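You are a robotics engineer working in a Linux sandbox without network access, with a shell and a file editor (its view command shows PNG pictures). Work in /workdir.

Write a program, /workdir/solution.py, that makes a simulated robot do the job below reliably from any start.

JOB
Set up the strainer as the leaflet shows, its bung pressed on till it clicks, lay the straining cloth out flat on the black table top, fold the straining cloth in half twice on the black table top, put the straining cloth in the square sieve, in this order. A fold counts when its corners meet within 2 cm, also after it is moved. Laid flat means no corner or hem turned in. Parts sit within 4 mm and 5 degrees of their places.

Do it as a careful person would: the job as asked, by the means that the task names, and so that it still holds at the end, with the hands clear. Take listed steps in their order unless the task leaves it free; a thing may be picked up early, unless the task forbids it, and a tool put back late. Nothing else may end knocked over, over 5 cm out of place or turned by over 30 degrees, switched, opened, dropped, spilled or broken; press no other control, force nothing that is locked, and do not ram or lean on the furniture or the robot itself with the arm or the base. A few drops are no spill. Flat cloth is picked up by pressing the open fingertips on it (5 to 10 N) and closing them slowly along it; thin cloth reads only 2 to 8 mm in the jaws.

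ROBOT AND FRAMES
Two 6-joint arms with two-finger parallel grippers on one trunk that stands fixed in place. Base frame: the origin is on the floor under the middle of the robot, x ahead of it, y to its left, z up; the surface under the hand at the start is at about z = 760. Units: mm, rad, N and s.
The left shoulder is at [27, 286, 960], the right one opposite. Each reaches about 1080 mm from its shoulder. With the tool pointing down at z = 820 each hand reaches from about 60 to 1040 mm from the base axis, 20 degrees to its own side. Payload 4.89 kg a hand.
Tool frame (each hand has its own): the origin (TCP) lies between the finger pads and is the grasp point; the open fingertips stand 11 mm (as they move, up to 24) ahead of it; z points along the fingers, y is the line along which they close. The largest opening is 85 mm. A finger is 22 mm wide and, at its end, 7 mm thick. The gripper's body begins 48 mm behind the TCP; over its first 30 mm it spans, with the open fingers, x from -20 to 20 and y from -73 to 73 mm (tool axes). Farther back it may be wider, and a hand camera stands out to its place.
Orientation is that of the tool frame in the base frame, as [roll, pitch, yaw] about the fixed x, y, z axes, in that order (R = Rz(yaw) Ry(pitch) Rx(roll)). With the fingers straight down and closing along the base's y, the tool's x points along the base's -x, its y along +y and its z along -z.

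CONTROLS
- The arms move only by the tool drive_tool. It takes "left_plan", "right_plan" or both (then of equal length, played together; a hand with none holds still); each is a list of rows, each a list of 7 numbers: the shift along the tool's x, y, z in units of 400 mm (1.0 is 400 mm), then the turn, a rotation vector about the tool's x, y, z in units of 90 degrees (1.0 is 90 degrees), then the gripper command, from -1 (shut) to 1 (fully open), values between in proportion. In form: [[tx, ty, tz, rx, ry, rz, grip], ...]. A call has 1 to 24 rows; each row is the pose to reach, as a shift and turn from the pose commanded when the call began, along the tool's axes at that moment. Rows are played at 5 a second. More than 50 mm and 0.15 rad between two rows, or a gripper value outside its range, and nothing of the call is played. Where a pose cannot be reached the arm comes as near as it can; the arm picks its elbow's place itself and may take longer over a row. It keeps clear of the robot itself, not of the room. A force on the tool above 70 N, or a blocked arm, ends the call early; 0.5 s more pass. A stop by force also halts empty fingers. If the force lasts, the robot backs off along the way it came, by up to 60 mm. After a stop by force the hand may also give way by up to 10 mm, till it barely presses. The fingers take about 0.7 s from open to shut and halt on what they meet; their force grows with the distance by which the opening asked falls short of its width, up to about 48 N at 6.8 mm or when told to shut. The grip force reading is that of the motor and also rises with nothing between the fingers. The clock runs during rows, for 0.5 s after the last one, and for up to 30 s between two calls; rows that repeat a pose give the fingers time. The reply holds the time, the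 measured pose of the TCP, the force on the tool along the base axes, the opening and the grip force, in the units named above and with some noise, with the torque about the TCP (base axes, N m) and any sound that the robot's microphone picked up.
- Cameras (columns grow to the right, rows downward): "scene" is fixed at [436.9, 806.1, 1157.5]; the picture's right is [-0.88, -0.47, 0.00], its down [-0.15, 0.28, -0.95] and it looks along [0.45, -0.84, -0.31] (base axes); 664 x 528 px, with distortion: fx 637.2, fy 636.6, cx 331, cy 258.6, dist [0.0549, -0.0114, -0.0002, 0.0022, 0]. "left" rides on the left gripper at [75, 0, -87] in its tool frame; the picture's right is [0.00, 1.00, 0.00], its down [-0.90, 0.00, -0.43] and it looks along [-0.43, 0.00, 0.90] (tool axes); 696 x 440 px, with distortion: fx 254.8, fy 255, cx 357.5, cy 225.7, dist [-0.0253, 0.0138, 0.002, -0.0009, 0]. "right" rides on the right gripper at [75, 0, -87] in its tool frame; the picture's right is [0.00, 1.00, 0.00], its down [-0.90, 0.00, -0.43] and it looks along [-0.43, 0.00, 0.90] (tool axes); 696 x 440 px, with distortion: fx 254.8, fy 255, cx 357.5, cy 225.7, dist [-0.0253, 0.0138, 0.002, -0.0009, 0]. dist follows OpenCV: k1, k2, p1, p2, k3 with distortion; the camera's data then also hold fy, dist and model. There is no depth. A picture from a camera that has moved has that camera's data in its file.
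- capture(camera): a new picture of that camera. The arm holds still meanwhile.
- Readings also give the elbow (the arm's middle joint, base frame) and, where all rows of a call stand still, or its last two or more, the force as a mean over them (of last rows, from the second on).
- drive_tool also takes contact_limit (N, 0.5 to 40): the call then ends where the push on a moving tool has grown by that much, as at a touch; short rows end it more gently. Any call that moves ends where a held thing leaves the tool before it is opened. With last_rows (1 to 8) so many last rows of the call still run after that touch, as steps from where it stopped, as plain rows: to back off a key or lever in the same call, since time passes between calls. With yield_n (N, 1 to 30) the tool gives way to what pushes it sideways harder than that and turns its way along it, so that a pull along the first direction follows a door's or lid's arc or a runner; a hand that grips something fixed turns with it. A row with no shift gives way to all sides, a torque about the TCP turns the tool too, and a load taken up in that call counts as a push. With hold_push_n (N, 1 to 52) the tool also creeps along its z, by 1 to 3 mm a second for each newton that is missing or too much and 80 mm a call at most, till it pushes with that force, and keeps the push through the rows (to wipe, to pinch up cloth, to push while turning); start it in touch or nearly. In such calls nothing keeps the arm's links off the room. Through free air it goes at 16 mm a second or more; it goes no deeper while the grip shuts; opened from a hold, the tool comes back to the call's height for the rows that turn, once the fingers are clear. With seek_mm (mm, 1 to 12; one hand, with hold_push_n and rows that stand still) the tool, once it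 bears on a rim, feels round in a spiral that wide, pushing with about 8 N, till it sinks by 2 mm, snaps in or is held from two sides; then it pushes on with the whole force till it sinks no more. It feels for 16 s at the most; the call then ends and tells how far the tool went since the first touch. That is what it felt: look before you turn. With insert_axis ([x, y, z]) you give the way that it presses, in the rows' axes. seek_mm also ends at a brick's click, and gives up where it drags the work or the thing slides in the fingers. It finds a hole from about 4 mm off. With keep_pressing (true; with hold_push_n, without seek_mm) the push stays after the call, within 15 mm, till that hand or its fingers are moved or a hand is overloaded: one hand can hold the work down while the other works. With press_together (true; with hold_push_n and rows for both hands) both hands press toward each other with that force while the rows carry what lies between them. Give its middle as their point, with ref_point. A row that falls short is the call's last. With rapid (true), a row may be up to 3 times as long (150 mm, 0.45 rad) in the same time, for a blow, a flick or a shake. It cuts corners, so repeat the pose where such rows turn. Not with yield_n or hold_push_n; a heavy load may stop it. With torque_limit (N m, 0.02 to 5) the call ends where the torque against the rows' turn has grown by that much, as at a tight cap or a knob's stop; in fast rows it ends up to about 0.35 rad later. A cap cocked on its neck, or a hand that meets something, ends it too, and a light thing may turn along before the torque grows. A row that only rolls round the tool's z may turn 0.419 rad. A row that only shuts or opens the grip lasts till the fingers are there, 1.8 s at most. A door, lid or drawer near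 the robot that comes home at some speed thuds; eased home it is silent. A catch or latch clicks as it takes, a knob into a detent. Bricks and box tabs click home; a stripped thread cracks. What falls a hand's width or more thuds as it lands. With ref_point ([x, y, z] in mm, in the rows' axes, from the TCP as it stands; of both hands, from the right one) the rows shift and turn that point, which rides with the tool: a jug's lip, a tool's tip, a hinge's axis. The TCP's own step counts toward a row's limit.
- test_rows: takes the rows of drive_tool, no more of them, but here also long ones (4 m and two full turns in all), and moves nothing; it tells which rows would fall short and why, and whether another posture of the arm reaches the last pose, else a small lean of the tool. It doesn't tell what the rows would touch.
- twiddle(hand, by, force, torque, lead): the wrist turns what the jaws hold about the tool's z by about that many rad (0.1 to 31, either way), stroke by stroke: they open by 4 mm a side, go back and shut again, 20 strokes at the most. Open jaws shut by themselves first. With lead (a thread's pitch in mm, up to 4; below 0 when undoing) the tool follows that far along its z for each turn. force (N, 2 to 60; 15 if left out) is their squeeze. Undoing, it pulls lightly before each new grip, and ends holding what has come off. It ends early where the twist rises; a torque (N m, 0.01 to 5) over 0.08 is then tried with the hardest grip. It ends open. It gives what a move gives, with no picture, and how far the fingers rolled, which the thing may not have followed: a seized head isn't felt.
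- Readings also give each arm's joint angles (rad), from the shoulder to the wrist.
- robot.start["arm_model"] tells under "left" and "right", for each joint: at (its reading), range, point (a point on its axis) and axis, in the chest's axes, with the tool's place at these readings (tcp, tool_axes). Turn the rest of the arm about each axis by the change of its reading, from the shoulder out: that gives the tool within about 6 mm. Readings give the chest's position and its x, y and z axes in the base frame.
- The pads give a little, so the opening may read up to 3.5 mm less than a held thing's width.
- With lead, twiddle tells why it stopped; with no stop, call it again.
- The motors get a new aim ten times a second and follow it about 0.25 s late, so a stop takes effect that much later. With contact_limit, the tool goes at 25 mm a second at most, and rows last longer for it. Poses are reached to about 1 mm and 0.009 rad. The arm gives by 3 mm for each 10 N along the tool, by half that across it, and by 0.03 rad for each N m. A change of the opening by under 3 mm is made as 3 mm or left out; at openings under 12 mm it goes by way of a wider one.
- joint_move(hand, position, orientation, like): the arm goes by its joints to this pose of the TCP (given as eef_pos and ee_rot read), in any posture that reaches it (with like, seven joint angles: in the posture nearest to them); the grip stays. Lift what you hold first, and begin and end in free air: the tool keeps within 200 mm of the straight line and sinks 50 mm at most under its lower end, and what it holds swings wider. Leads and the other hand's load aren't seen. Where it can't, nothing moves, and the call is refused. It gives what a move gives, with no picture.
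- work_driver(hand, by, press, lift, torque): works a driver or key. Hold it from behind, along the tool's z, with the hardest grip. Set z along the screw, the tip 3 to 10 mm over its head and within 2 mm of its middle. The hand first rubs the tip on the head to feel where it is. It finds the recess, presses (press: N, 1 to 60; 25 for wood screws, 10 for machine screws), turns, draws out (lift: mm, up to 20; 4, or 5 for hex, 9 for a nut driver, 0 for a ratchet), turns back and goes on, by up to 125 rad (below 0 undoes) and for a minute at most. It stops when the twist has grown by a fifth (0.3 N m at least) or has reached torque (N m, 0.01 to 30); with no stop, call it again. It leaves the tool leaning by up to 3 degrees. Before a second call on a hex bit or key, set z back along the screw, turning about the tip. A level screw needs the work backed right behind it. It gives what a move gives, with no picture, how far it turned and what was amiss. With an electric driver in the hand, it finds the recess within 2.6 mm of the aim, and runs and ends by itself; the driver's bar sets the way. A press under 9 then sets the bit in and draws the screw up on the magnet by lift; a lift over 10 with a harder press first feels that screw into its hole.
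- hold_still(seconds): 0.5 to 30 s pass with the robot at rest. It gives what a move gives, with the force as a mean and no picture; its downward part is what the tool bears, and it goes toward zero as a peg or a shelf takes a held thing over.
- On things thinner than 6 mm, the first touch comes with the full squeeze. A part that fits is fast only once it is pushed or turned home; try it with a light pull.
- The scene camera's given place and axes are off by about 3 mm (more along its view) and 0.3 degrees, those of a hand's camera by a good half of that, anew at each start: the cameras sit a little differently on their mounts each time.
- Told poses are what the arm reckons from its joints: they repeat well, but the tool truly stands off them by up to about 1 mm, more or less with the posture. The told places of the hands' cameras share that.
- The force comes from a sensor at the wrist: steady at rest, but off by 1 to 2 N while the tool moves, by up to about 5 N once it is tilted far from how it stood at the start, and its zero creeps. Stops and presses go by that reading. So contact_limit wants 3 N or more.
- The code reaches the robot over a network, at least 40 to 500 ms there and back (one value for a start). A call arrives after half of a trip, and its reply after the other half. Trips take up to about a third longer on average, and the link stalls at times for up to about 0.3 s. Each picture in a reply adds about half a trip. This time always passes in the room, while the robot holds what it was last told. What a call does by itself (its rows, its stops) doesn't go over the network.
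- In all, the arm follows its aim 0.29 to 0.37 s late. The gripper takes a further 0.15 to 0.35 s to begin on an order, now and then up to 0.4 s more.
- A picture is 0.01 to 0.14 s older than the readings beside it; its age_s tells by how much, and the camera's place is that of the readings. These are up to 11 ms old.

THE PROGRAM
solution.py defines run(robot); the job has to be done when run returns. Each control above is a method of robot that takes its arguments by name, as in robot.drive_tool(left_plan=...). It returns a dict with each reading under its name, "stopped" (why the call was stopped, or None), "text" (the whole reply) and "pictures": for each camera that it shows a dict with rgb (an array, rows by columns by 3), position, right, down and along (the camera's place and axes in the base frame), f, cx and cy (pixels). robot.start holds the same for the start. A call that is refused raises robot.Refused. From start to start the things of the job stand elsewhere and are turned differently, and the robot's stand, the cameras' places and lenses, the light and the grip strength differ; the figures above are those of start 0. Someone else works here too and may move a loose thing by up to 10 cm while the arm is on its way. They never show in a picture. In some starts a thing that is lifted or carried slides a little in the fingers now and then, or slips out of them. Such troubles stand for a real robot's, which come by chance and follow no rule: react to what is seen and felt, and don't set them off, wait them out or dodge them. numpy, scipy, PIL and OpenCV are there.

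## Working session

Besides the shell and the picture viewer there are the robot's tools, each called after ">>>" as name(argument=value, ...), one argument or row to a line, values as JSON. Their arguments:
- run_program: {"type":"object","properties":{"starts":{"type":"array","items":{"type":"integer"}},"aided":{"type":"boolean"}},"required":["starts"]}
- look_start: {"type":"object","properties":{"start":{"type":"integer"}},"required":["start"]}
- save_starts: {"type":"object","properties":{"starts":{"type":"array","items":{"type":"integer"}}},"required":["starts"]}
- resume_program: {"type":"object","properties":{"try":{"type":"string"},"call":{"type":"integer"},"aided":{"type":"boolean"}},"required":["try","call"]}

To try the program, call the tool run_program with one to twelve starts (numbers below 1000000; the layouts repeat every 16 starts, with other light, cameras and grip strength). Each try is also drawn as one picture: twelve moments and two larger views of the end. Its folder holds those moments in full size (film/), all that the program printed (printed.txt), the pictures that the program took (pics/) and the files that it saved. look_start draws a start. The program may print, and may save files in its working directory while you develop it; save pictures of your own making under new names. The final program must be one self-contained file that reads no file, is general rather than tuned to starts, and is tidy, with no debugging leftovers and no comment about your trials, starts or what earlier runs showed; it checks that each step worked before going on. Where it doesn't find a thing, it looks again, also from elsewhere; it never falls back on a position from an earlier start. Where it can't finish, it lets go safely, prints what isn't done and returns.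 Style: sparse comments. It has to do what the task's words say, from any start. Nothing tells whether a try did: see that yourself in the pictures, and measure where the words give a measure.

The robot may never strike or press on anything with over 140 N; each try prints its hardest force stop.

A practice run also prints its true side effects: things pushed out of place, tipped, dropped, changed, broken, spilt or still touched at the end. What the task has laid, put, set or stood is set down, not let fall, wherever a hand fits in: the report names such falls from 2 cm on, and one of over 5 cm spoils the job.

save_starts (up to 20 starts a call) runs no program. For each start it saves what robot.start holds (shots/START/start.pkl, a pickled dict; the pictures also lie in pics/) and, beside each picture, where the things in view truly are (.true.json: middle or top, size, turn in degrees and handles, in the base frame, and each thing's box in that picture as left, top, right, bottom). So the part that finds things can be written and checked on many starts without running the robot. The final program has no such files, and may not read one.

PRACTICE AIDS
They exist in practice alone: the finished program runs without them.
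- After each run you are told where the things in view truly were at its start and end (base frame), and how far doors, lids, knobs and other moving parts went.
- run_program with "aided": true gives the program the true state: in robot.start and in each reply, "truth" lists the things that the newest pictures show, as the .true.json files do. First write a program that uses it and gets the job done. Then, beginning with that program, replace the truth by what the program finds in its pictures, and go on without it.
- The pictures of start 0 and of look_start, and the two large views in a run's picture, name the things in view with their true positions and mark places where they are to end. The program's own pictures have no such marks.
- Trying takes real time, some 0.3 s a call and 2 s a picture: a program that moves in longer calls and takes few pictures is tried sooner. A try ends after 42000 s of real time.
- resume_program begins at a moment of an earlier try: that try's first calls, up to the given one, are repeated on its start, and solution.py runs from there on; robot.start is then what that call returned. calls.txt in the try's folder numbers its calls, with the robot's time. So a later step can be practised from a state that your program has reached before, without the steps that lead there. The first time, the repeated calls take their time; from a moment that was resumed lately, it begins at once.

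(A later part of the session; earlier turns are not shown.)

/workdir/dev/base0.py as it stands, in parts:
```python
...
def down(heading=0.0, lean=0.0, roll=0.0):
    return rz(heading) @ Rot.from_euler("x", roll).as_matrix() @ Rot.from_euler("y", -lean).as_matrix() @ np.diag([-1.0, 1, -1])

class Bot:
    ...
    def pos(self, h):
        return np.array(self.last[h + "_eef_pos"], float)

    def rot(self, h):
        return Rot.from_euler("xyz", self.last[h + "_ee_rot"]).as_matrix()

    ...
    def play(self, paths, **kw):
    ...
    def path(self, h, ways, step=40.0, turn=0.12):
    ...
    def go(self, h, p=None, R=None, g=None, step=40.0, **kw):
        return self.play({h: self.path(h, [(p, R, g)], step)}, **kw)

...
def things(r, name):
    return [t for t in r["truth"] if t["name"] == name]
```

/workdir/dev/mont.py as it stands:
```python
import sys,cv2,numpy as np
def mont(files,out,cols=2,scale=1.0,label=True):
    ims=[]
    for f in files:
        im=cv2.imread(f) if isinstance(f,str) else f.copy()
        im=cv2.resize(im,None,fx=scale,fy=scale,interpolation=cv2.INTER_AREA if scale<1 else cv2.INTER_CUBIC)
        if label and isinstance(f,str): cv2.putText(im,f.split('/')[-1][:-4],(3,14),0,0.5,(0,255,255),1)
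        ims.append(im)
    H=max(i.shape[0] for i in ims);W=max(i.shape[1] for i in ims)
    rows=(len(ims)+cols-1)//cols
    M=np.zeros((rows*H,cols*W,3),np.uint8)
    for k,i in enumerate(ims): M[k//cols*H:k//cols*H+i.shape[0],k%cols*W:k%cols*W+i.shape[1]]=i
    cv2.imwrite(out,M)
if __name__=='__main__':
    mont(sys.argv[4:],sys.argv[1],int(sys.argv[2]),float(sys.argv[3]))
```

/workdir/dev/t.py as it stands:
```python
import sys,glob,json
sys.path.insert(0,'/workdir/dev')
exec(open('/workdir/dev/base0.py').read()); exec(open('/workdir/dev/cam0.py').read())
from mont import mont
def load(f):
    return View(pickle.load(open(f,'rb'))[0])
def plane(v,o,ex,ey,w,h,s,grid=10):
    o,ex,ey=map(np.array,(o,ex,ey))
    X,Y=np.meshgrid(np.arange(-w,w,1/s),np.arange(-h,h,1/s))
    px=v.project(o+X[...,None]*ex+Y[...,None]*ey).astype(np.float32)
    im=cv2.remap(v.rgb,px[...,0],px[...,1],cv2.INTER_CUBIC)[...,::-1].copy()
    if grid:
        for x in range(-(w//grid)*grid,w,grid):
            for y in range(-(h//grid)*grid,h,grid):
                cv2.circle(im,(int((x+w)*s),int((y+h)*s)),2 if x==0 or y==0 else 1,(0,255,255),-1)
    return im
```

View /workdir/tmp/a.png

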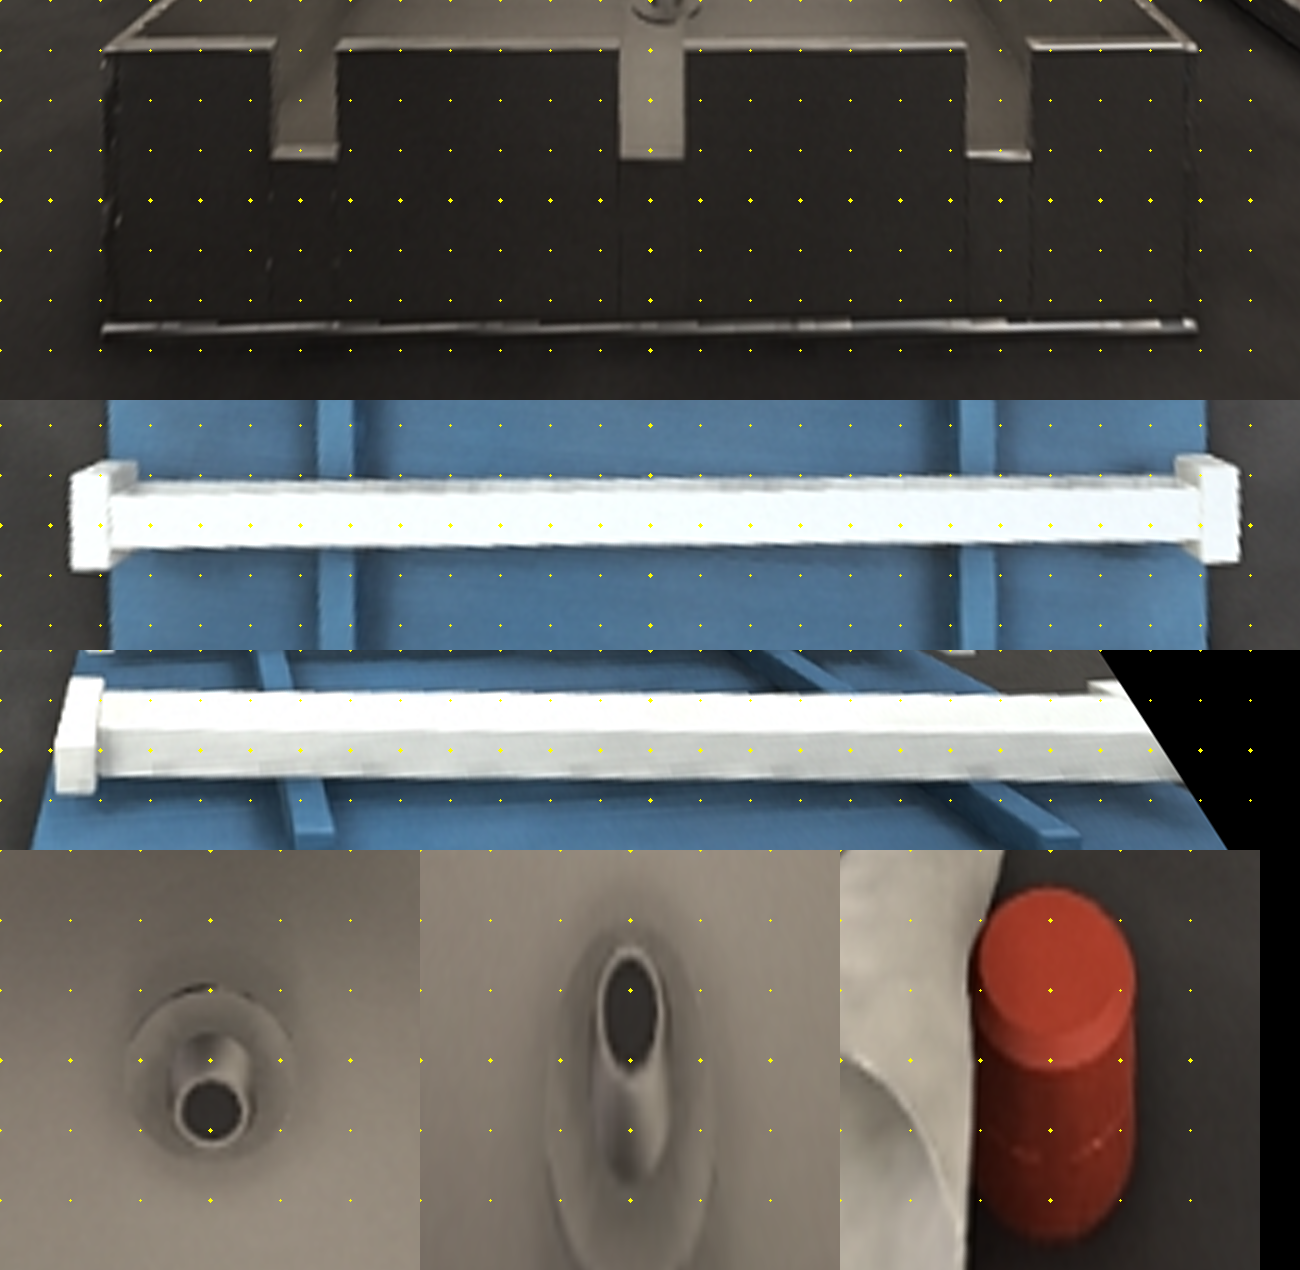

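View /workdir/tmp/b.png

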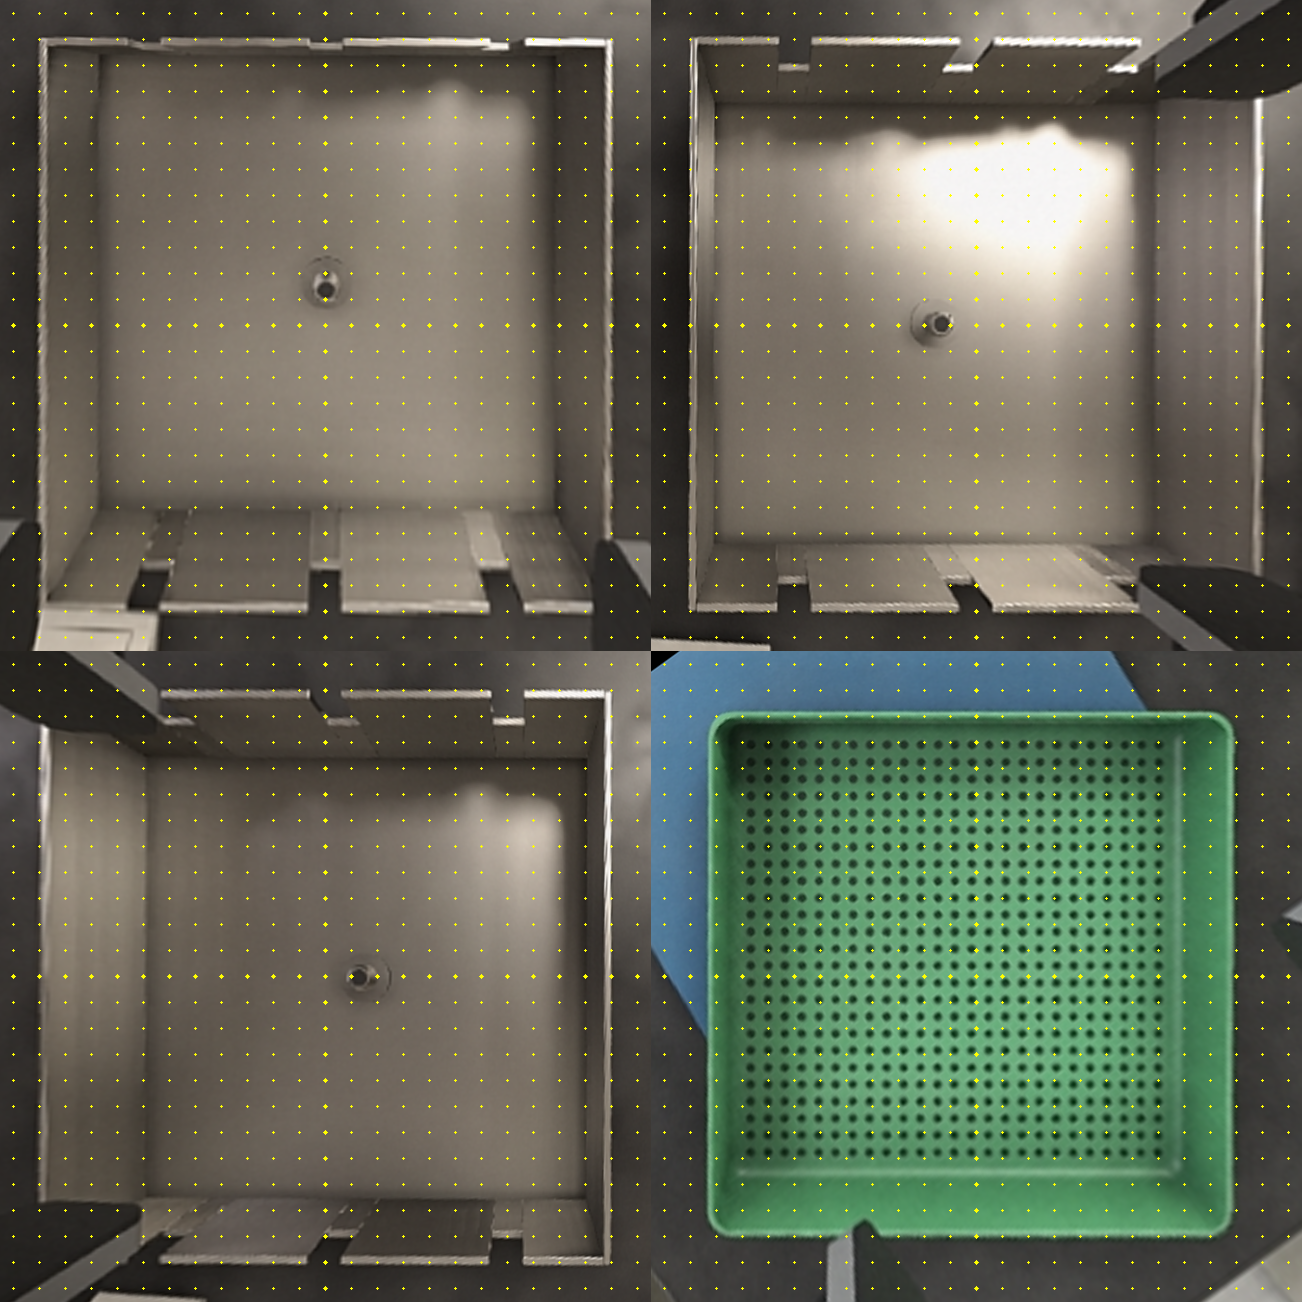

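```bash
cd /workdir
cat dev/base0.py dev/cam0.py > solution.py; cat >> solution.py <<'EOF'

def brief(b, h, tag=""):
    r = b.last
    print(tag, "t", r["time"], "pos", r[h + "_eef_pos"], "F", r[h + "_ft_force"], "w", r[h + "_gripper_width"], "gf", r[h + "_grasp_force"], r["stopped"], [l for l in r["text"].split("\n") if not l.startswith(("left", "right", "chest", "time"))])

def cloth(b, cam="scene"):
    r = b.robot.capture(camera=cam)
    c = things(r, "straining cloth")
    print("  cloth", c and {k: v for k, v in c[0].items() if k not in ("name", "box")})
    return c and c[0]

def run(robot):
    b = Bot(robot)
    c = things(robot.start, "straining cloth")[0]
    h = "left"
    for g in (85, 60, 40, 20, 0):
        b.go(h, [420, 330, 800], down(0), g)
        b.play({h: b.path(h, [([420, 330, 760],)], 4)}, contact_limit=5)
        brief(b, h, f"touch {g}")
    b.go(h, [420, 330, 900], down(0), 40)
    k = np.array(c["own_corners"][3]); m = np.array(c["centre"])
    d = (m - k)[:2]; d /= np.linalg.norm(d); hd = np.arctan2(d[1], d[0])
    p = k[:2] + d * 25
    b.go(h, [*p, 900], down(hd)); cloth(b, h)
    b.go(h, [*p, 795], down(hd)); cloth(b, h)
    b.play({h: b.path(h, [([*p, 770],)], 4)}, contact_limit=4); brief(b, h, "touch")
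    P, R = b.pos(h), b.rot(h)
    t0 = time.time()
    b.play({h: [(P, R, g) for g in (40, 40, 40, 35, 30, 25, 20, 15, 10, 5, 0, 0, 0)]}, hold_push_n=7); brief(b, h, "pinch")
    cloth(b, h)
    b.go(h, P + [0, 0, 60], step=15); brief(b, h, "lift"); cloth(b, h)
    b.go(h, [600, 140, 1050], step=25); brief(b, h, "lift"); cloth(b)
    b.go(h, [550, 140, 1280], down(0), step=25); brief(b, h, "lift"); cloth(b)
    b.go("right", [520, -200, 1050], down(1.57, 1.0)); brief(b, "right"); cloth(b, "right")
    b.robot.hold_still(seconds=2); cloth(b, "right")
EOF
```

```text
(no output)
```

>>> run_program(
  starts=[1],
  aided=true,
)

```text
start 1: the program ran to its end; ended at 48 s after 28 calls; force stops 0; side effects: st cloth is still touched; picture: runs/003_start1/film.png
truly, at the start (base frame, mm): straining pan middle [667.0, 469.0, 790.0], turned -141.0 degrees; support bar middle [472.0, -221.0, 781.0], turned -104.0 degrees; support bar middle [516.0, -232.0, 781.0], turned -104.0 degrees; support bar middle [561.0, -243.0, 781.0], turned -104.0 degrees; square sieve middle [766.0, -334.0, 786.0], turned -81.0 degrees; drain bung middle [481.0, 263.0, 772.0], turned 53.0 degrees; straining cloth middle [673.0, 99.0, 778.0], its own corners [[666.0, 79.0, 761.0], [748.0, 36.0, 774.0], [768.0, 136.0, 761.0], [573.0, 140.0, 761.0]], 28% lying open; black table top top [675.0, 150.0, 760.0], turned 0.0 degrees; square sieve top [766.0, -334.0, 772.0], turned -81.0 degrees; sieve board middle [635.0, -261.0, 768.0], turned -104.0 degrees
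truly, at the end (base frame, mm): straining pan middle [667.0, 469.0, 790.0], turned -141.0 degrees; support bar middle [472.0, -221.0, 781.0], turned -104.0 degrees; support bar middle [516.0, -232.0, 781.0], turned -104.0 degrees; support bar middle [561.0, -243.0, 781.0], turned -104.0 degrees; square sieve middle [766.0, -334.0, 786.0], turned -81.0 degrees; drain bung middle [481.0, 263.0, 772.0], turned 53.0 degrees; straining cloth middle [565.0, 139.0, 1098.0], its own corners [[567.0, 137.0, 1037.0], [619.0, 163.0, 905.0], [477.0, 172.0, 1013.0], [523.0, 139.0, 1236.0]], 14% lying open; black table top top [675.0, 150.0, 760.0], turned 0.0 degrees; square sieve top [766.0, -334.0, 772.0], turned -81.0 degrees; sieve board middle [635.0, -261.0, 768.0], turned -104.0 degrees
w 39.9 gf 0.1 stopped in row 6 (left hand): the force on the tool changed by as much as was asked; the commanded pose now lies on the row's line, as far along as the tool got ["stopped in row 6 (left hand): the force on the tool changed by as much as was asked; the commanded pose now lies on the row's line, as far along as the tool got"]
pinch t 32.4 pos [596.2, 130.1, 785.5] F [-1.2, -0.4, 7.4] w 1.5 gf 53.7 None []
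  cloth {'centre': [671.0, 103.0, 778.0], 'corners': [[625.0, 206.0, 762.0], [557.0, 137.0, 773.0], [678.0, 16.0, 781.0], [764.0, 146.0, 762.0]], 'top_z': 816.0, 'own_corners': [[666.0, 79.0, 761.0], [749.0, 35.0, 775.0], [764.0, 146.0, 762.0], [582.0, 137.0, 760.0]], 'lies_open': 0.28}
lift t 34.3 pos [596.9, 130.4, 841.5] F [-0.5, -0.1, -0.4] w 1.5 gf 53.5 None []
  cloth {'centre': [671.0, 102.0, 785.0], 'corners': [[634.0, 201.0, 761.0], [559.0, 133.0, 827.0], [749.0, 36.0, 776.0], [763.0, 152.0, 761.0]], 'top_z': 839.0, 'own_corners': [[666.0, 79.0, 761.0], [749.0, 36.0, 776.0], [763.0, 152.0, 761.0], [574.0, 139.0, 801.0]], 'lies_open': 0.26}
lift t 37.3 pos [600.2, 139.6, 1050.5] F [0.0, 0.0, -0.3] w 1.5 gf 53.7 None []
  cloth {'centre': [628.0, 131.0, 875.0], 'corners': [[527.0, 194.0, 785.0], [582.0, 85.0, 808.0], [731.0, 65.0, 762.0], [775.0, 111.0, 761.0]], 'top_z': 1044.0, 'own_corners': [[614.0, 147.0, 809.0], [775.0, 111.0, 761.0], [527.0, 194.0, 785.0], [575.0, 150.0, 1007.0]], 'lies_open': 0.22}
lift t 40.4 pos [549.7, 138.3, 1279.9] F [0.2, -0.4, -0.3] w 1.5 gf 53.9 None []
  cloth {'centre': [564.0, 140.0, 1099.0], 'corners': [[566.0, 219.0, 966.0], [479.0, 169.0, 1028.0], [550.0, 65.0, 1037.0], [629.0, 109.0, 976.0]], 'top_z': 1274.0, 'own_corners': [[568.0, 136.0, 1037.0], [616.0, 168.0, 905.0], [480.0, 173.0, 1013.0], [523.0, 139.0, 1237.0]], 'lies_open': 0.13}
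 t 44.8 pos [519.8, -200.0, 1050.2] F [-2.3, -1.3, -0.8] w 85.2 gf 0.0 None []
  cloth {'centre': [565.0, 139.0, 1099.0], 'corners': [[569.0, 215.0, 964.0], [477.0, 172.0, 1013.0], [552.0, 64.0, 1037.0], [631.0, 106.0, 976.0]], 'top_z': 1274.0, 'own_corners': [[568.0, 136.0, 1037.0], [619.0, 163.0, 905.0], [477.0, 172.0, 1013.0], [523.0, 139.0, 1237.0]], 'lies_open': 0.14}
  cloth {'centre': [565.0, 139.0, 1098.0], 'corners': [[569.0, 215.0, 964.0], [477.0, 172.0, 1013.0], [552.0, 64.0, 1037.0], [631.0, 106.0, 976.0]], 'top_z': 1274.0, 'own_corners': [[567.0, 137.0, 1037.0], [619.0, 163.0, 905.0], [477.0, 172.0, 1013.0], [523.0, 139.0, 1236.0]], 'lies_open': 0.14}
```

```bash
cd /workdir; head -14 runs/003_start1/printed.txt | grep touch | cut -c1-100; P=runs/003_start1/pics; F=$(ls $P/0*.png | tail -n +4); python3 dev/mont.py tmp/a.png 3 0.7 $F
```

```text
touch 85 t 5.1 pos [420.6, 329.7, 771.0] F [-0.3, -0.4, 0.5] w 85.2 gf 0.1 stopped in row 10 (left h
touch 60 t 9.0 pos [420.2, 329.8, 778.9] F [0.0, 0.0, 0.3] w 60.3 gf 0.1 stopped in row 8 (left hand
touch 40 t 12.7 pos [420.1, 330.2, 782.7] F [0.1, -0.1, 0.5] w 40.5 gf 0.0 stopped in row 7 (left ha
touch 20 t 16.2 pos [419.8, 330.1, 784.2] F [-0.2, -0.2, 0.5] w 20.4 gf 0.0 stopped in row 6 (left h
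touch 0 t 19.9 pos [420.5, 329.7, 784.0] F [0.3, -0.5, 1.2] w 0.0 gf 38.7 stopped in row 7 (left han
touch t 27.4 pos [596.6, 130.4, 784.1] F [-0.3, -0.2, 1.7] w 39.9 gf 0.1 stopped in row 6 (left hand
```

View /workdir/tmp/a.png

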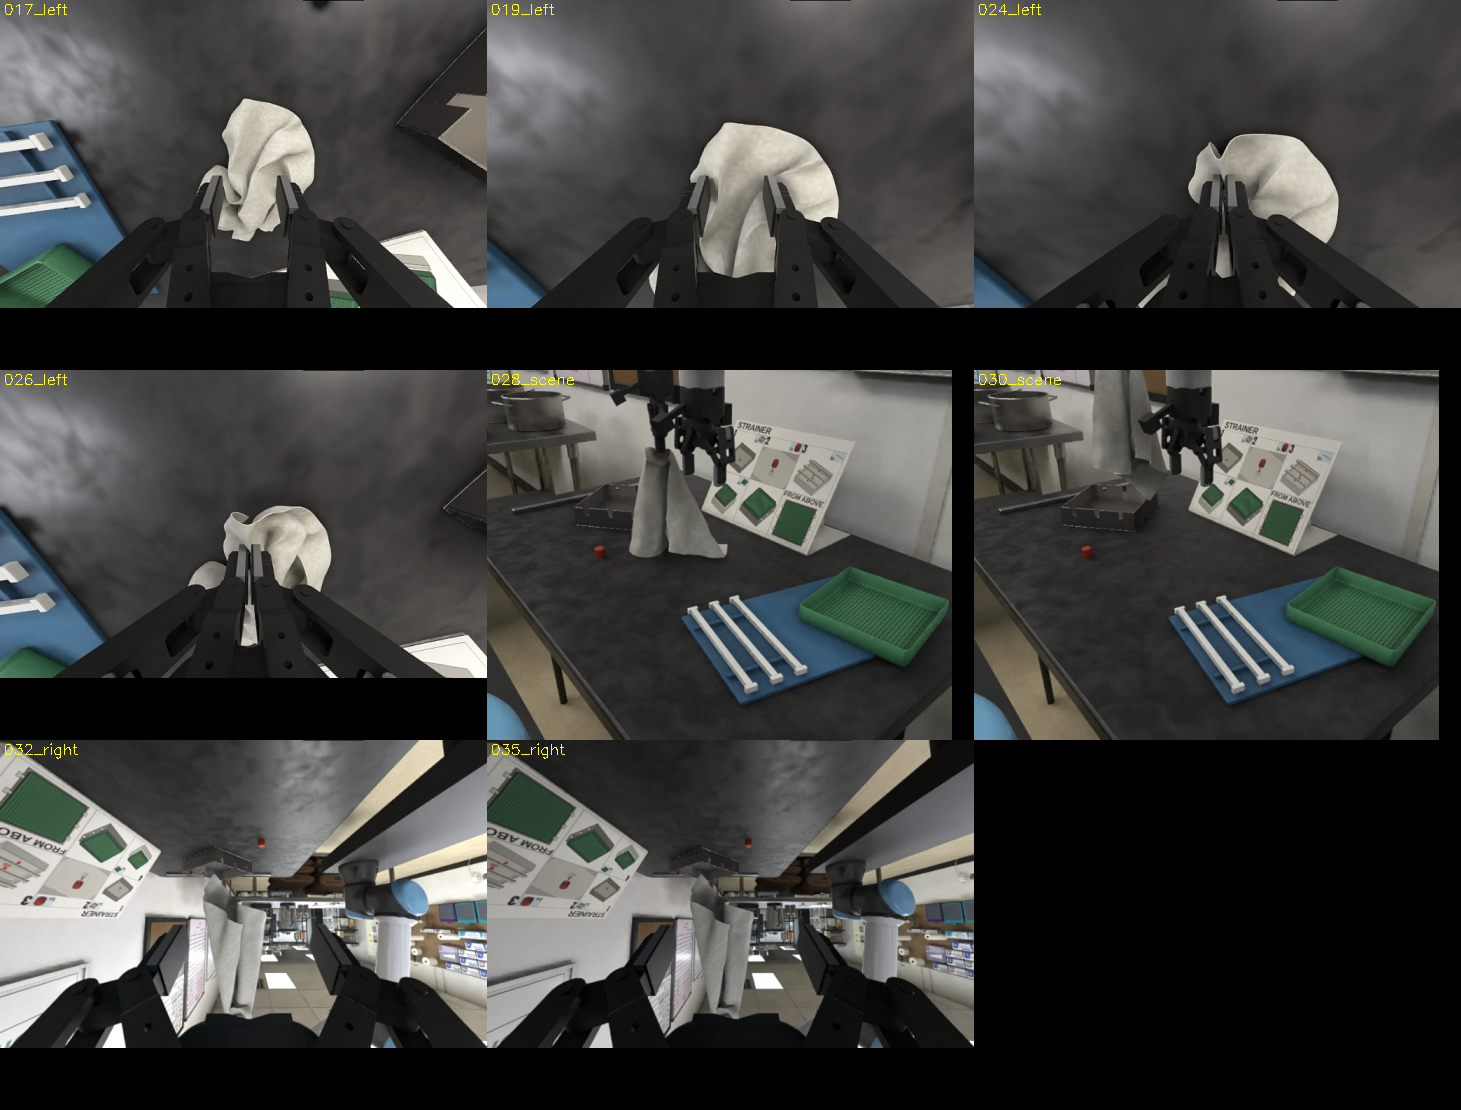

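```bash
cd /workdir
cat > dev/exp0.py <<'EOF'

def brief(b, h, tag=""):
    r = b.last
    print(tag, h, "t", r["time"], "pos", r[h + "_eef_pos"], "F", r[h + "_ft_force"], "w", r[h + "_gripper_width"], "gf", r[h + "_grasp_force"], (r["stopped"] or "")[:60])

def cloth(b, cam="scene", tag=""):
    r = b.robot.capture(camera=cam)
    b.n += 1
    pickle.dump((r["pictures"][cam], {k: v for k, v in r.items() if k != "pictures"}), open(f"p_{b.n:02d}_{tag or cam}.pkl", "wb"))
    c = things(r, "straining cloth")
    if c:
        K = np.array(c[0]["own_corners"])
        print("  cloth", tag, K.astype(int).tolist(), "top", c[0]["top_z"], "open", c[0]["lies_open"], "sides", np.linalg.norm(K - np.roll(K, -1, 0), axis=1).round().tolist())
        return K

def pinch(b, h, p, R, g0=40, push=7):
    tip = R[:, 2] * 23
    b.go(h, [p[0], p[1], 860] - tip, R, g0)
    b.go(h, [p[0], p[1], 775] - tip, R)
    b.play({h: b.path(h, [([p[0], p[1], 750] - tip,)], 4)}, contact_limit=4)
    P, R = b.pos(h), b.rot(h)
    b.play({h: [(P, R, g) for g in (g0, g0, g0, *np.arange(g0 - 5, 0, -5), 0, 0, 0)]}, hold_push_n=push); brief(b, h, "pinch")

def both(b, ways, step=25, **kw):
    paths = {h: [] for h in ways}
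    cur = {h: (b.pos(h), b.rot(h), b.grip[h]) for h in ways}
    for i in range(len(next(iter(ways.values())))):
        n = 1; seg = {}
        for h in ways:
            w = ways[h][i]; p0, R0, g0 = cur[h]
            p = p0 if w[0] is None else np.array(w[0], float)
            R = R0 if len(w) < 2 or w[1] is None else w[1]
            g = g0 if len(w) < 3 or w[2] is None else w[2]
            v = Rot.from_matrix(R0.T @ R).as_rotvec()
            n = int(max(n, np.ceil(np.linalg.norm(p - p0) / step), np.ceil(np.linalg.norm(v) / 0.12)))
            seg[h] = (p0, R0, p, v, g); cur[h] = (p, R, g)
        for h, (p0, R0, p, v, g) in seg.items():
            paths[h] += [(p0 + (p - p0) * k / n, R0 @ Rot.from_rotvec(v * k / n).as_matrix(), g) for k in range(1, n + 1)]
    return b.play(paths, **kw)

def over(b, h, c, tag, z=1130):
    b.go(h, [c[0] - 20, c[1], z], down(0), 85)
    return cloth(b, h, tag)
EOF
cat dev/base0.py dev/cam0.py dev/exp0.py > solution.py; cat >> solution.py <<'EOF'

def run(robot):
    b = Bot(robot)
    b.go("right", [520, -300, 1050], down(0))
    both(b, {"left": [([740, 80, 1200],), ([740, 80, 1130],), ([420, 80, 830],), ([380, 80, 795],)]})
    cloth(b, "scene")
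    b.go("left", g=50); b.go("left", [380, 80, 900])
    K = over(b, "left", [580, 80], "drag")
    b.go("left", [500, 330, 1000])
    d = K[3] - K[1]; d[2] = 0; d /= np.linalg.norm(d); hd = np.arctan2(d[1], d[0])
    pinch(b, "right", K[1] + d * 22, down(0))
    pinch(b, "left", K[3] - d * 22, down(0))
    L, R = b.pos("left"), b.pos("right")
    both(b, {"left": [(L + [0, 0, 280],), ([620, 270, 1080], down(-1.57))], "right": [(R + [0, 0, 280],), ([620, -90, 1080], down(-1.57))]})
    brief(b, "left"); brief(b, "right"); cloth(b, "scene")
    both(b, {"left": [([720, 270, 1000],), ([500, 270, 795],)], "right": [([720, -90, 1000],), ([500, -90, 795],)]})
    cloth(b, "scene")
    both(b, {"left": [(None, None, 50)] * 3 + [([500, 300, 900],)], "right": [(None, None, 50)] * 3 + [([500, -120, 900],)]})
    b.go("right", [520, -300, 1050], down(0))
    K = over(b, "left", [580, 80], "diag")
EOF
```

```text
(no output)
```

>>> resume_program(
  try="003_start1",
  call=28,
  aided=true,
)

```text
start 1: the program ran to its end; ended at 117 s after 26 calls; force stops 0; side effects: none; picture: runs/004_start1/film.png
truly, at the start (base frame, mm): straining pan middle [667.0, 469.0, 790.0], turned -141.0 degrees; support bar middle [472.0, -221.0, 781.0], turned -104.0 degrees; support bar middle [516.0, -232.0, 781.0], turned -104.0 degrees; support bar middle [561.0, -243.0, 781.0], turned -104.0 degrees; square sieve middle [766.0, -334.0, 786.0], turned -81.0 degrees; drain bung middle [481.0, 263.0, 772.0], turned 53.0 degrees; straining cloth middle [673.0, 99.0, 778.0], its own corners [[666.0, 79.0, 761.0], [748.0, 36.0, 774.0], [768.0, 136.0, 761.0], [573.0, 140.0, 761.0]], 28% lying open; black table top top [675.0, 150.0, 760.0], turned 0.0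 degrees; square sieve top [766.0, -334.0, 772.0], turned -81.0 degrees; sieve board middle [635.0, -261.0, 768.0], turned -104.0 degrees
truly, at the end (base frame, mm): straining pan middle [667.0, 469.0, 790.0], turned -141.0 degrees; support bar middle [469.0, -224.0, 781.0], turned -102.0 degrees; support bar middle [516.0, -232.0, 781.0], turned -104.0 degrees; support bar middle [561.0, -243.0, 781.0], turned -104.0 degrees; square sieve middle [766.0, -334.0, 786.0], turned -81.0 degrees; drain bung middle [454.0, 257.0, 772.0], turned 61.0 degrees; straining cloth middle [530.0, 135.0, 766.0], its own corners [[656.0, 175.0, 770.0], [489.0, -82.0, 765.0], [666.0, 126.0, 762.0], [499.0, 294.0, 771.0]], 43% lying open; black table top top [675.0, 150.0, 760.0], turned 0.0 degrees; square sieve top [766.0, -334.0, 772.0], turned -81.0 degrees; sieve board middle [635.0, -261.0, 768.0], turned -104.0 degrees
  cloth  [[578, 76, 785], [675, 159, 761], [479, 101, 761], [371, 82, 767]] top 806.0 open 0.33 sides [130.0, 204.0, 110.0, 208.0]
  cloth drag [[578, 76, 785], [675, 159, 761], [479, 101, 761], [370, 84, 762]] top 805.0 open 0.34 sides [130.0, 204.0, 110.0, 209.0]
stopped: stopped in row 6 (right hand): the force on the tool changed by as much as was asked; the commanded pose now lies on the row's line, as far along as the tool got
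pinch right t 84.0 pos [654.5, 153.9, 785.1] F [-0.5, -0.9, 7.7] w 0.9 gf 53.7 
stopped: stopped in row 6 (left hand): the force on the tool changed by as much as was asked; the commanded pose now lies on the row's line, as far along as the tool got
pinch left t 93.9 pos [392.1, 88.6, 786.4] F [-0.7, 0.1, 6.2] w 2.4 gf 53.9 
 left t 100.7 pos [620.4, 270.0, 1080.3] F [-0.4, -1.7, 0.1] w 2.4 gf 53.9 
 right t 100.7 pos [619.9, -89.6, 1080.1] F [0.2, 1.7, -0.1] w 0.9 gf 53.7 
  cloth  [[632, 158, 896], [614, -91, 1028], [630, 123, 895], [615, 296, 1060]] top 1080.0 open 0.14 sides [282.0, 252.0, 240.0, 215.0]
  cloth  [[648, 160, 788], [523, -95, 761], [662, 130, 764], [497, 296, 772]] top 794.0 open 0.37 sides [285.0, 264.0, 234.0, 204.0]
  cloth diag [[656, 175, 770], [489, -82, 765], [666, 126, 762], [499, 294, 771]] top 794.0 open 0.43 sides [307.0, 273.0, 237.0, 197.0]
```

```bash
cd /workdir; R=$(ls -d runs/* | tail -1); F=$(ls $R/pics/0*.png | tail -n 5); python3 dev/mont.py tmp/a.png 3 0.7 $F
```

```text
(no output)
```

View /workdir/tmp/a.png

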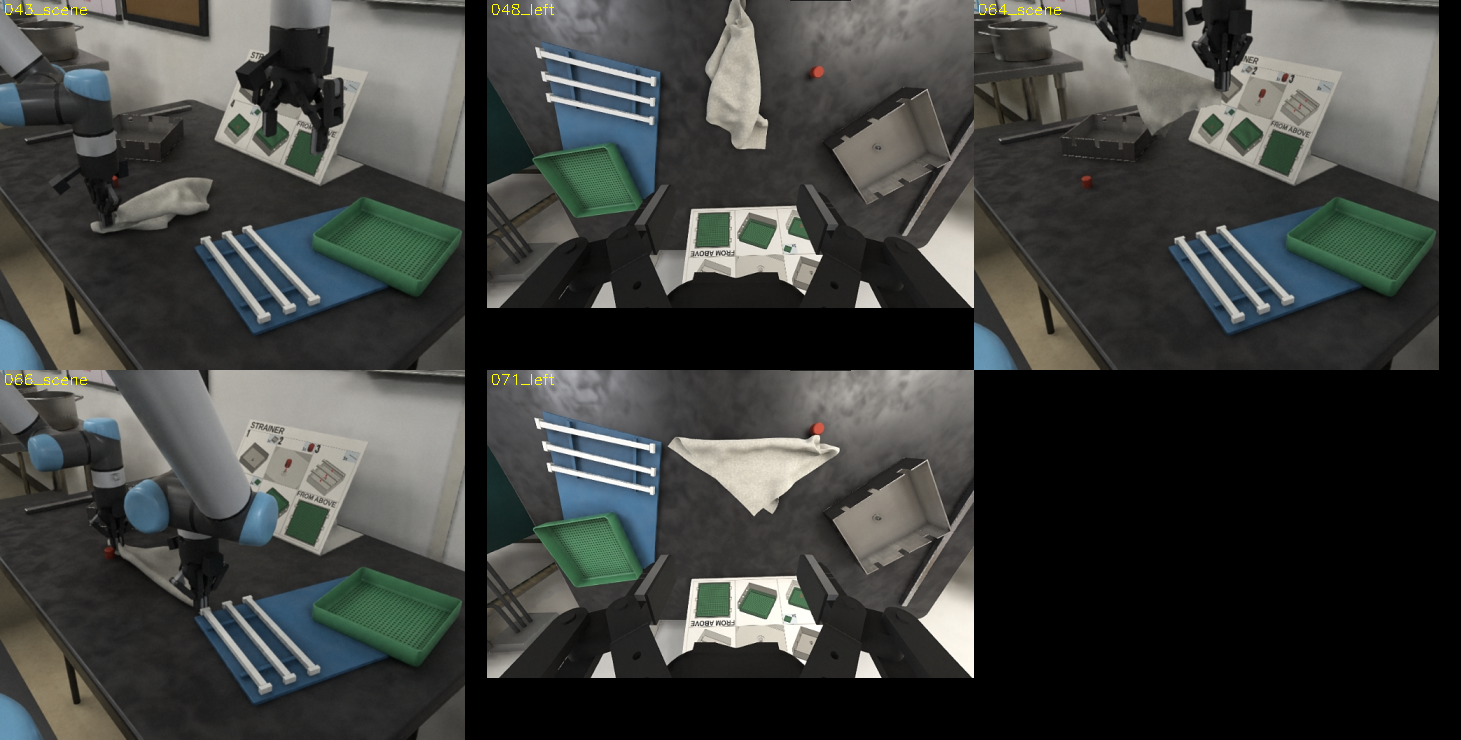

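```bash
cd /workdir
tail -2 runs/004_start1/calls.txt
cat dev/base0.py dev/cam0.py dev/exp0.py > solution.py; cat >> solution.py <<'EOF'

def run(robot):
    b = Bot(robot)
    K = np.array(things(robot.start, "straining cloth")[0]["own_corners"])
    b.go("left", [640, 126, 900], down(0), 85); cloth(b, "left", "close")
    pinch(b, "left", K[2] + [-20, -3, 0], down(0), 30)
    cloth(b, "left", "pinched")
    pinch(b, "right", K[1] + [9, 20, 0], down(1.1), 30)
    cloth(b, "right", "pinched")
    L, R = b.pos("left"), b.pos("right")
    both(b, {"left": [(L + [0, 0, 150],), ([680, 215, 1130], down(-0.8))], "right": [(R + [0, 0, 150],), ([680, -45, 1130], down(0.8))]})
    brief(b, "left"); brief(b, "right"); cloth(b, "scene")
    both(b, {"left": [([780, 215, 1090],), ([520, 215, 830],), ([440, 215, 792],)], "right": [([780, -45, 1090],), ([520, -45, 830],), ([440, -45, 792],)]})
    cloth(b, "scene")
    both(b, {"left": [(None, None, 40)] * 3 + [([440, 240, 900],)], "right": [(None, None, 40)] * 3 + [([440, -70, 900],)]})
    b.go("right", [520, -300, 1050], down(0))
    K = over(b, "left", [560, 80], "flat")
EOF
```

```text
53 116.4 s drive_tool
54 116.6 s capture
```

>>> resume_program(
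  try="004_start1",
  call=54,
  aided=true,
)

```text
start 1: the program ran to its end; ended at 173 s after 20 calls; force stops 0; side effects: none; picture: runs/005_start1/film.png
truly, at the start (base frame, mm): straining pan middle [667.0, 469.0, 790.0], turned -141.0 degrees; support bar middle [472.0, -221.0, 781.0], turned -104.0 degrees; support bar middle [516.0, -232.0, 781.0], turned -104.0 degrees; support bar middle [561.0, -243.0, 781.0], turned -104.0 degrees; square sieve middle [766.0, -334.0, 786.0], turned -81.0 degrees; drain bung middle [481.0, 263.0, 772.0], turned 53.0 degrees; straining cloth middle [673.0, 99.0, 778.0], its own corners [[666.0, 79.0, 761.0], [748.0, 36.0, 774.0], [768.0, 136.0, 761.0], [573.0, 140.0, 761.0]], 28% lying open; black table top top [675.0, 150.0, 760.0], turned 0.0 degrees; square sieve top [766.0, -334.0, 772.0], turned -81.0 degrees; sieve board middle [635.0, -261.0, 768.0], turned -104.0 degrees
truly, at the end (base frame, mm): straining pan middle [667.0, 469.0, 790.0], turned -141.0 degrees; support bar middle [469.0, -224.0, 781.0], turned -102.0 degrees; support bar middle [516.0, -232.0, 781.0], turned -104.0 degrees; support bar middle [561.0, -243.0, 781.0], turned -104.0 degrees; square sieve middle [766.0, -334.0, 786.0], turned -81.0 degrees; drain bung middle [455.0, 258.0, 772.0], turned 66.0 degrees; straining cloth middle [594.0, 235.0, 773.0], its own corners [[630.0, 212.0, 761.0], [698.0, 215.0, 761.0], [399.0, 217.0, 765.0], [679.0, 224.0, 769.0]], 24% lying open; black table top top [675.0, 150.0, 760.0], turned 0.0 degrees; square sieve top [766.0, -334.0, 772.0], turned -81.0 degrees; sieve board middle [635.0, -261.0, 768.0], turned -104.0 degrees
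  cloth close [[656, 175, 770], [489, -82, 765], [666, 126, 762], [499, 294, 771]] top 794.0 open 0.43 sides [307.0, 273.0, 237.0, 197.0]
stopped: stopped in row 6 (left hand): the force on the tool changed by as much as was asked; the commanded pose now lies on the row's line, as far along as the tool got
pinch left t 138.1 pos [647.2, 123.3, 785.8] F [0.1, 1.1, 7.3] w 1.5 gf 53.6 
  cloth pinched [[659, 160, 770], [489, -81, 764], [667, 123, 770], [502, 295, 770]] top 793.0 open 0.42 sides [295.0, 271.0, 238.0, 207.0]
stopped: stopped in row 6 (right hand): the force on the tool changed by as much as was asked; the commanded pose now lies on the row's line, as far along as the tool got
pinch right t 154.0 pos [498.1, -61.4, 785.4] F [-1.1, 0.0, 7.5] w 0.0 gf 43.2 
  cloth pinched [[659, 160, 769], [505, -81, 761], [667, 123, 770], [503, 293, 770]] top 791.0 open 0.41 sides [286.0, 261.0, 236.0, 205.0]
 left t 158.6 pos [679.1, 214.3, 1129.6] F [-0.2, -0.3, 0.1] w 1.5 gf 53.6 
 right t 158.6 pos [681.8, -45.8, 1126.1] F [0.1, -0.2, -0.4] w 0.0 gf 43.4 
  cloth  [[685, 193, 765], [697, 231, 837], [693, 200, 1114], [694, 240, 860]] top 1116.0 open 0.11 sides [82.0, 279.0, 257.0, 106.0]
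  cloth  [[630, 212, 761], [698, 215, 761], [454, 201, 777], [679, 224, 769]] top 803.0 open 0.24 sides [68.0, 245.0, 226.0, 51.0]
  cloth flat [[630, 212, 761], [698, 215, 761], [399, 217, 765], [679, 224, 769]] top 803.0 open 0.24 sides [68.0, 299.0, 280.0, 51.0]
```

```bash
cd /workdir; R=$(ls -d runs/* | tail -1); F=$(ls $R/pics/0*.png | tail -n 6); python3 dev/mont.py tmp/a.png 3 0.7 $F; tail -1 $R/calls.txt
```

```text
74 173.2 s capture
```

View /workdir/tmp/a.png

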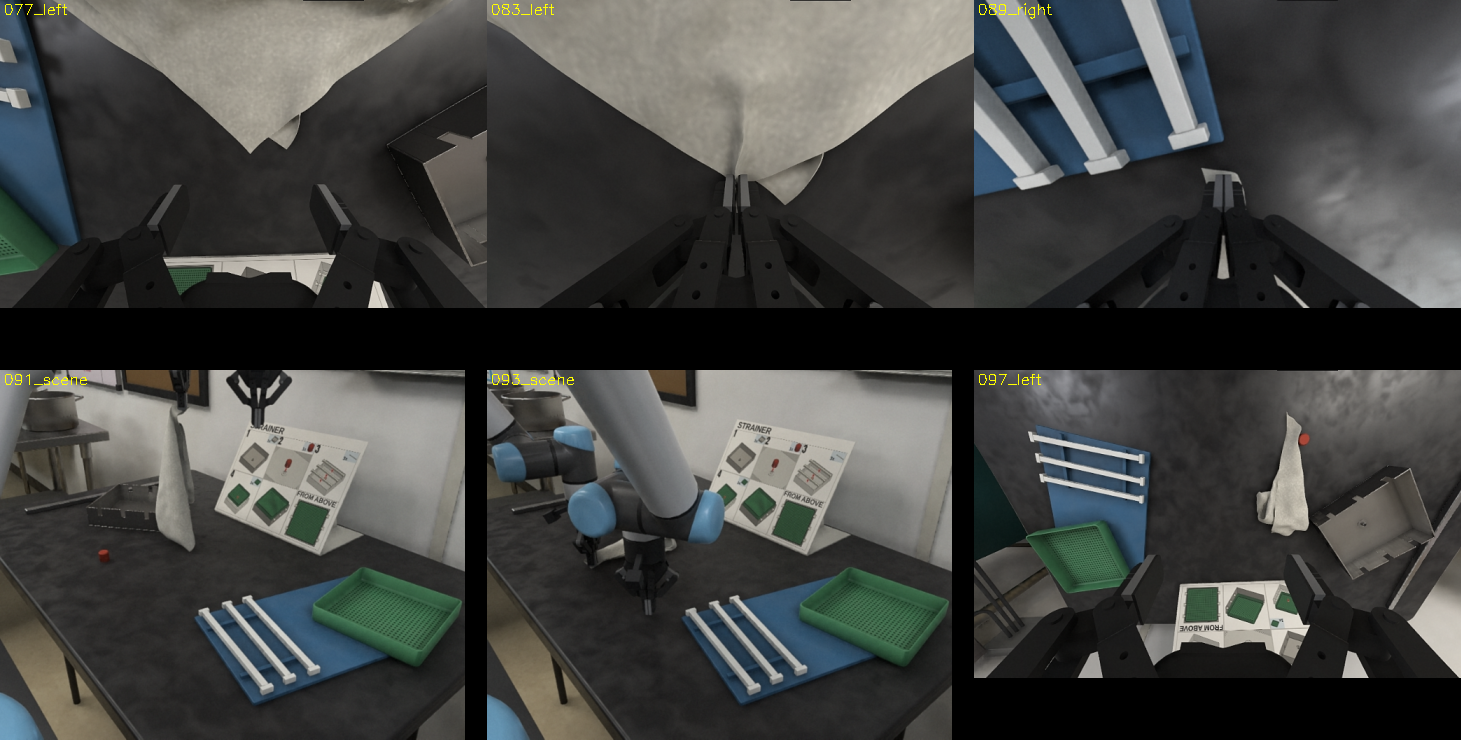

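```bash
cd /workdir; sed -i 's/pinch(b, "right", K\[1\] + \[9, 20, 0\], down(1.1), 30)/pinch(b, "right", K[1] + [13, 30, 0], down(1.1), 30)/' solution.py; sed -i 's/, 215, /, 200, /g; s/, -45, /, -65, /g' solution.py
```

```text
(no output)
```

>>> resume_program(
  try="004_start1",
  call=54,
  aided=true,
)

```text
start 1: the program ran to its end; ended at 173 s after 21 calls; force stops 0; side effects: none; picture: runs/006_start1/film.png
truly, at the start (base frame, mm): straining pan middle [667.0, 469.0, 790.0], turned -141.0 degrees; support bar middle [472.0, -221.0, 781.0], turned -104.0 degrees; support bar middle [516.0, -232.0, 781.0], turned -104.0 degrees; support bar middle [561.0, -243.0, 781.0], turned -104.0 degrees; square sieve middle [766.0, -334.0, 786.0], turned -81.0 degrees; drain bung middle [481.0, 263.0, 772.0], turned 53.0 degrees; straining cloth middle [673.0, 99.0, 778.0], its own corners [[666.0, 79.0, 761.0], [748.0, 36.0, 774.0], [768.0, 136.0, 761.0], [573.0, 140.0, 761.0]], 28% lying open; black table top top [675.0, 150.0, 760.0], turned 0.0 degrees; square sieve top [766.0, -334.0, 772.0], turned -81.0 degrees; sieve board middle [635.0, -261.0, 768.0], turned -104.0 degrees
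truly, at the end (base frame, mm): straining pan middle [667.0, 469.0, 790.0], turned -141.0 degrees; support bar middle [469.0, -224.0, 781.0], turned -102.0 degrees; support bar middle [516.0, -232.0, 781.0], turned -104.0 degrees; support bar middle [561.0, -243.0, 781.0], turned -104.0 degrees; square sieve middle [766.0, -334.0, 786.0], turned -81.0 degrees; drain bung middle [454.0, 257.0, 772.0], turned 61.0 degrees; straining cloth middle [563.0, 201.0, 773.0], its own corners [[638.0, 181.0, 761.0], [666.0, 157.0, 761.0], [451.0, 191.0, 762.0], [646.0, 177.0, 767.0]], 28% lying open; black table top top [675.0, 150.0, 760.0], turned 0.0 degrees; square sieve top [766.0, -334.0, 772.0], turned -81.0 degrees; sieve board middle [635.0, -261.0, 768.0], turned -104.0 degrees
  cloth close [[656, 175, 770], [489, -82, 765], [666, 126, 762], [499, 294, 771]] top 794.0 open 0.43 sides [307.0, 273.0, 237.0, 197.0]
stopped: stopped in row 6 (left hand): the force on the tool changed by as much as was asked; the commanded pose now lies on the row's line, as far along as the tool got
pinch left t 137.7 pos [647.0, 123.1, 785.6] F [-1.1, 1.3, 7.4] w 1.5 gf 53.6 
  cloth pinched [[660, 159, 770], [489, -81, 764], [667, 123, 770], [502, 295, 770]] top 793.0 open 0.42 sides [295.0, 271.0, 238.0, 208.0]
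stopped: stopped in row 6 (right hand): the force on the tool changed by as much as was asked; the commanded pose now lies on the row's line, as far along as the tool got
pinch right t 153.4 pos [502.7, -51.7, 786.2] F [-0.7, -0.9, 7.2] w 8.4 gf 16.6 
  cloth pinched [[660, 160, 769], [503, -80, 761], [667, 123, 770], [503, 295, 770]] top 790.0 open 0.41 sides [287.0, 261.0, 238.0, 207.0]
stopped: stopped in row 4 (right hand): the held thing left the tool; the commanded pose is now the measured one
 left t 155.1 pos [646.8, 122.7, 874.2] F [-0.6, -0.2, 0.4] w 1.5 gf 54.0 stopped in row 4 (right hand): the held thing left the tool;
 right t 155.1 pos [501.3, -52.5, 872.4] F [-0.1, 0.0, -0.1] w 0.0 gf 40.8 stopped in row 4 (right hand): the held thing left the tool;
  cloth  [[661, 164, 767], [514, -80, 778], [667, 123, 858], [510, 294, 764]] top 861.0 open 0.41 sides [285.0, 266.0, 250.0, 199.0]
  cloth  [[638, 181, 762], [668, 158, 761], [460, 200, 777], [652, 178, 768]] top 799.0 open 0.28 sides [38.0, 213.0, 193.0, 16.0]
  cloth flat [[638, 181, 761], [666, 157, 761], [451, 191, 762], [646, 177, 767]] top 798.0 open 0.28 sides [37.0, 218.0, 196.0, 11.0]
```

```bash
cd /workdir; R=$(ls -d runs/* | tail -1); F=$(ls $R/pics/0*.png | tail -n 4); python3 dev/mont.py tmp/a.png 2 0.7 $F; tail -1 $R/calls.txt
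```

```text
75 172.6 s capture
```

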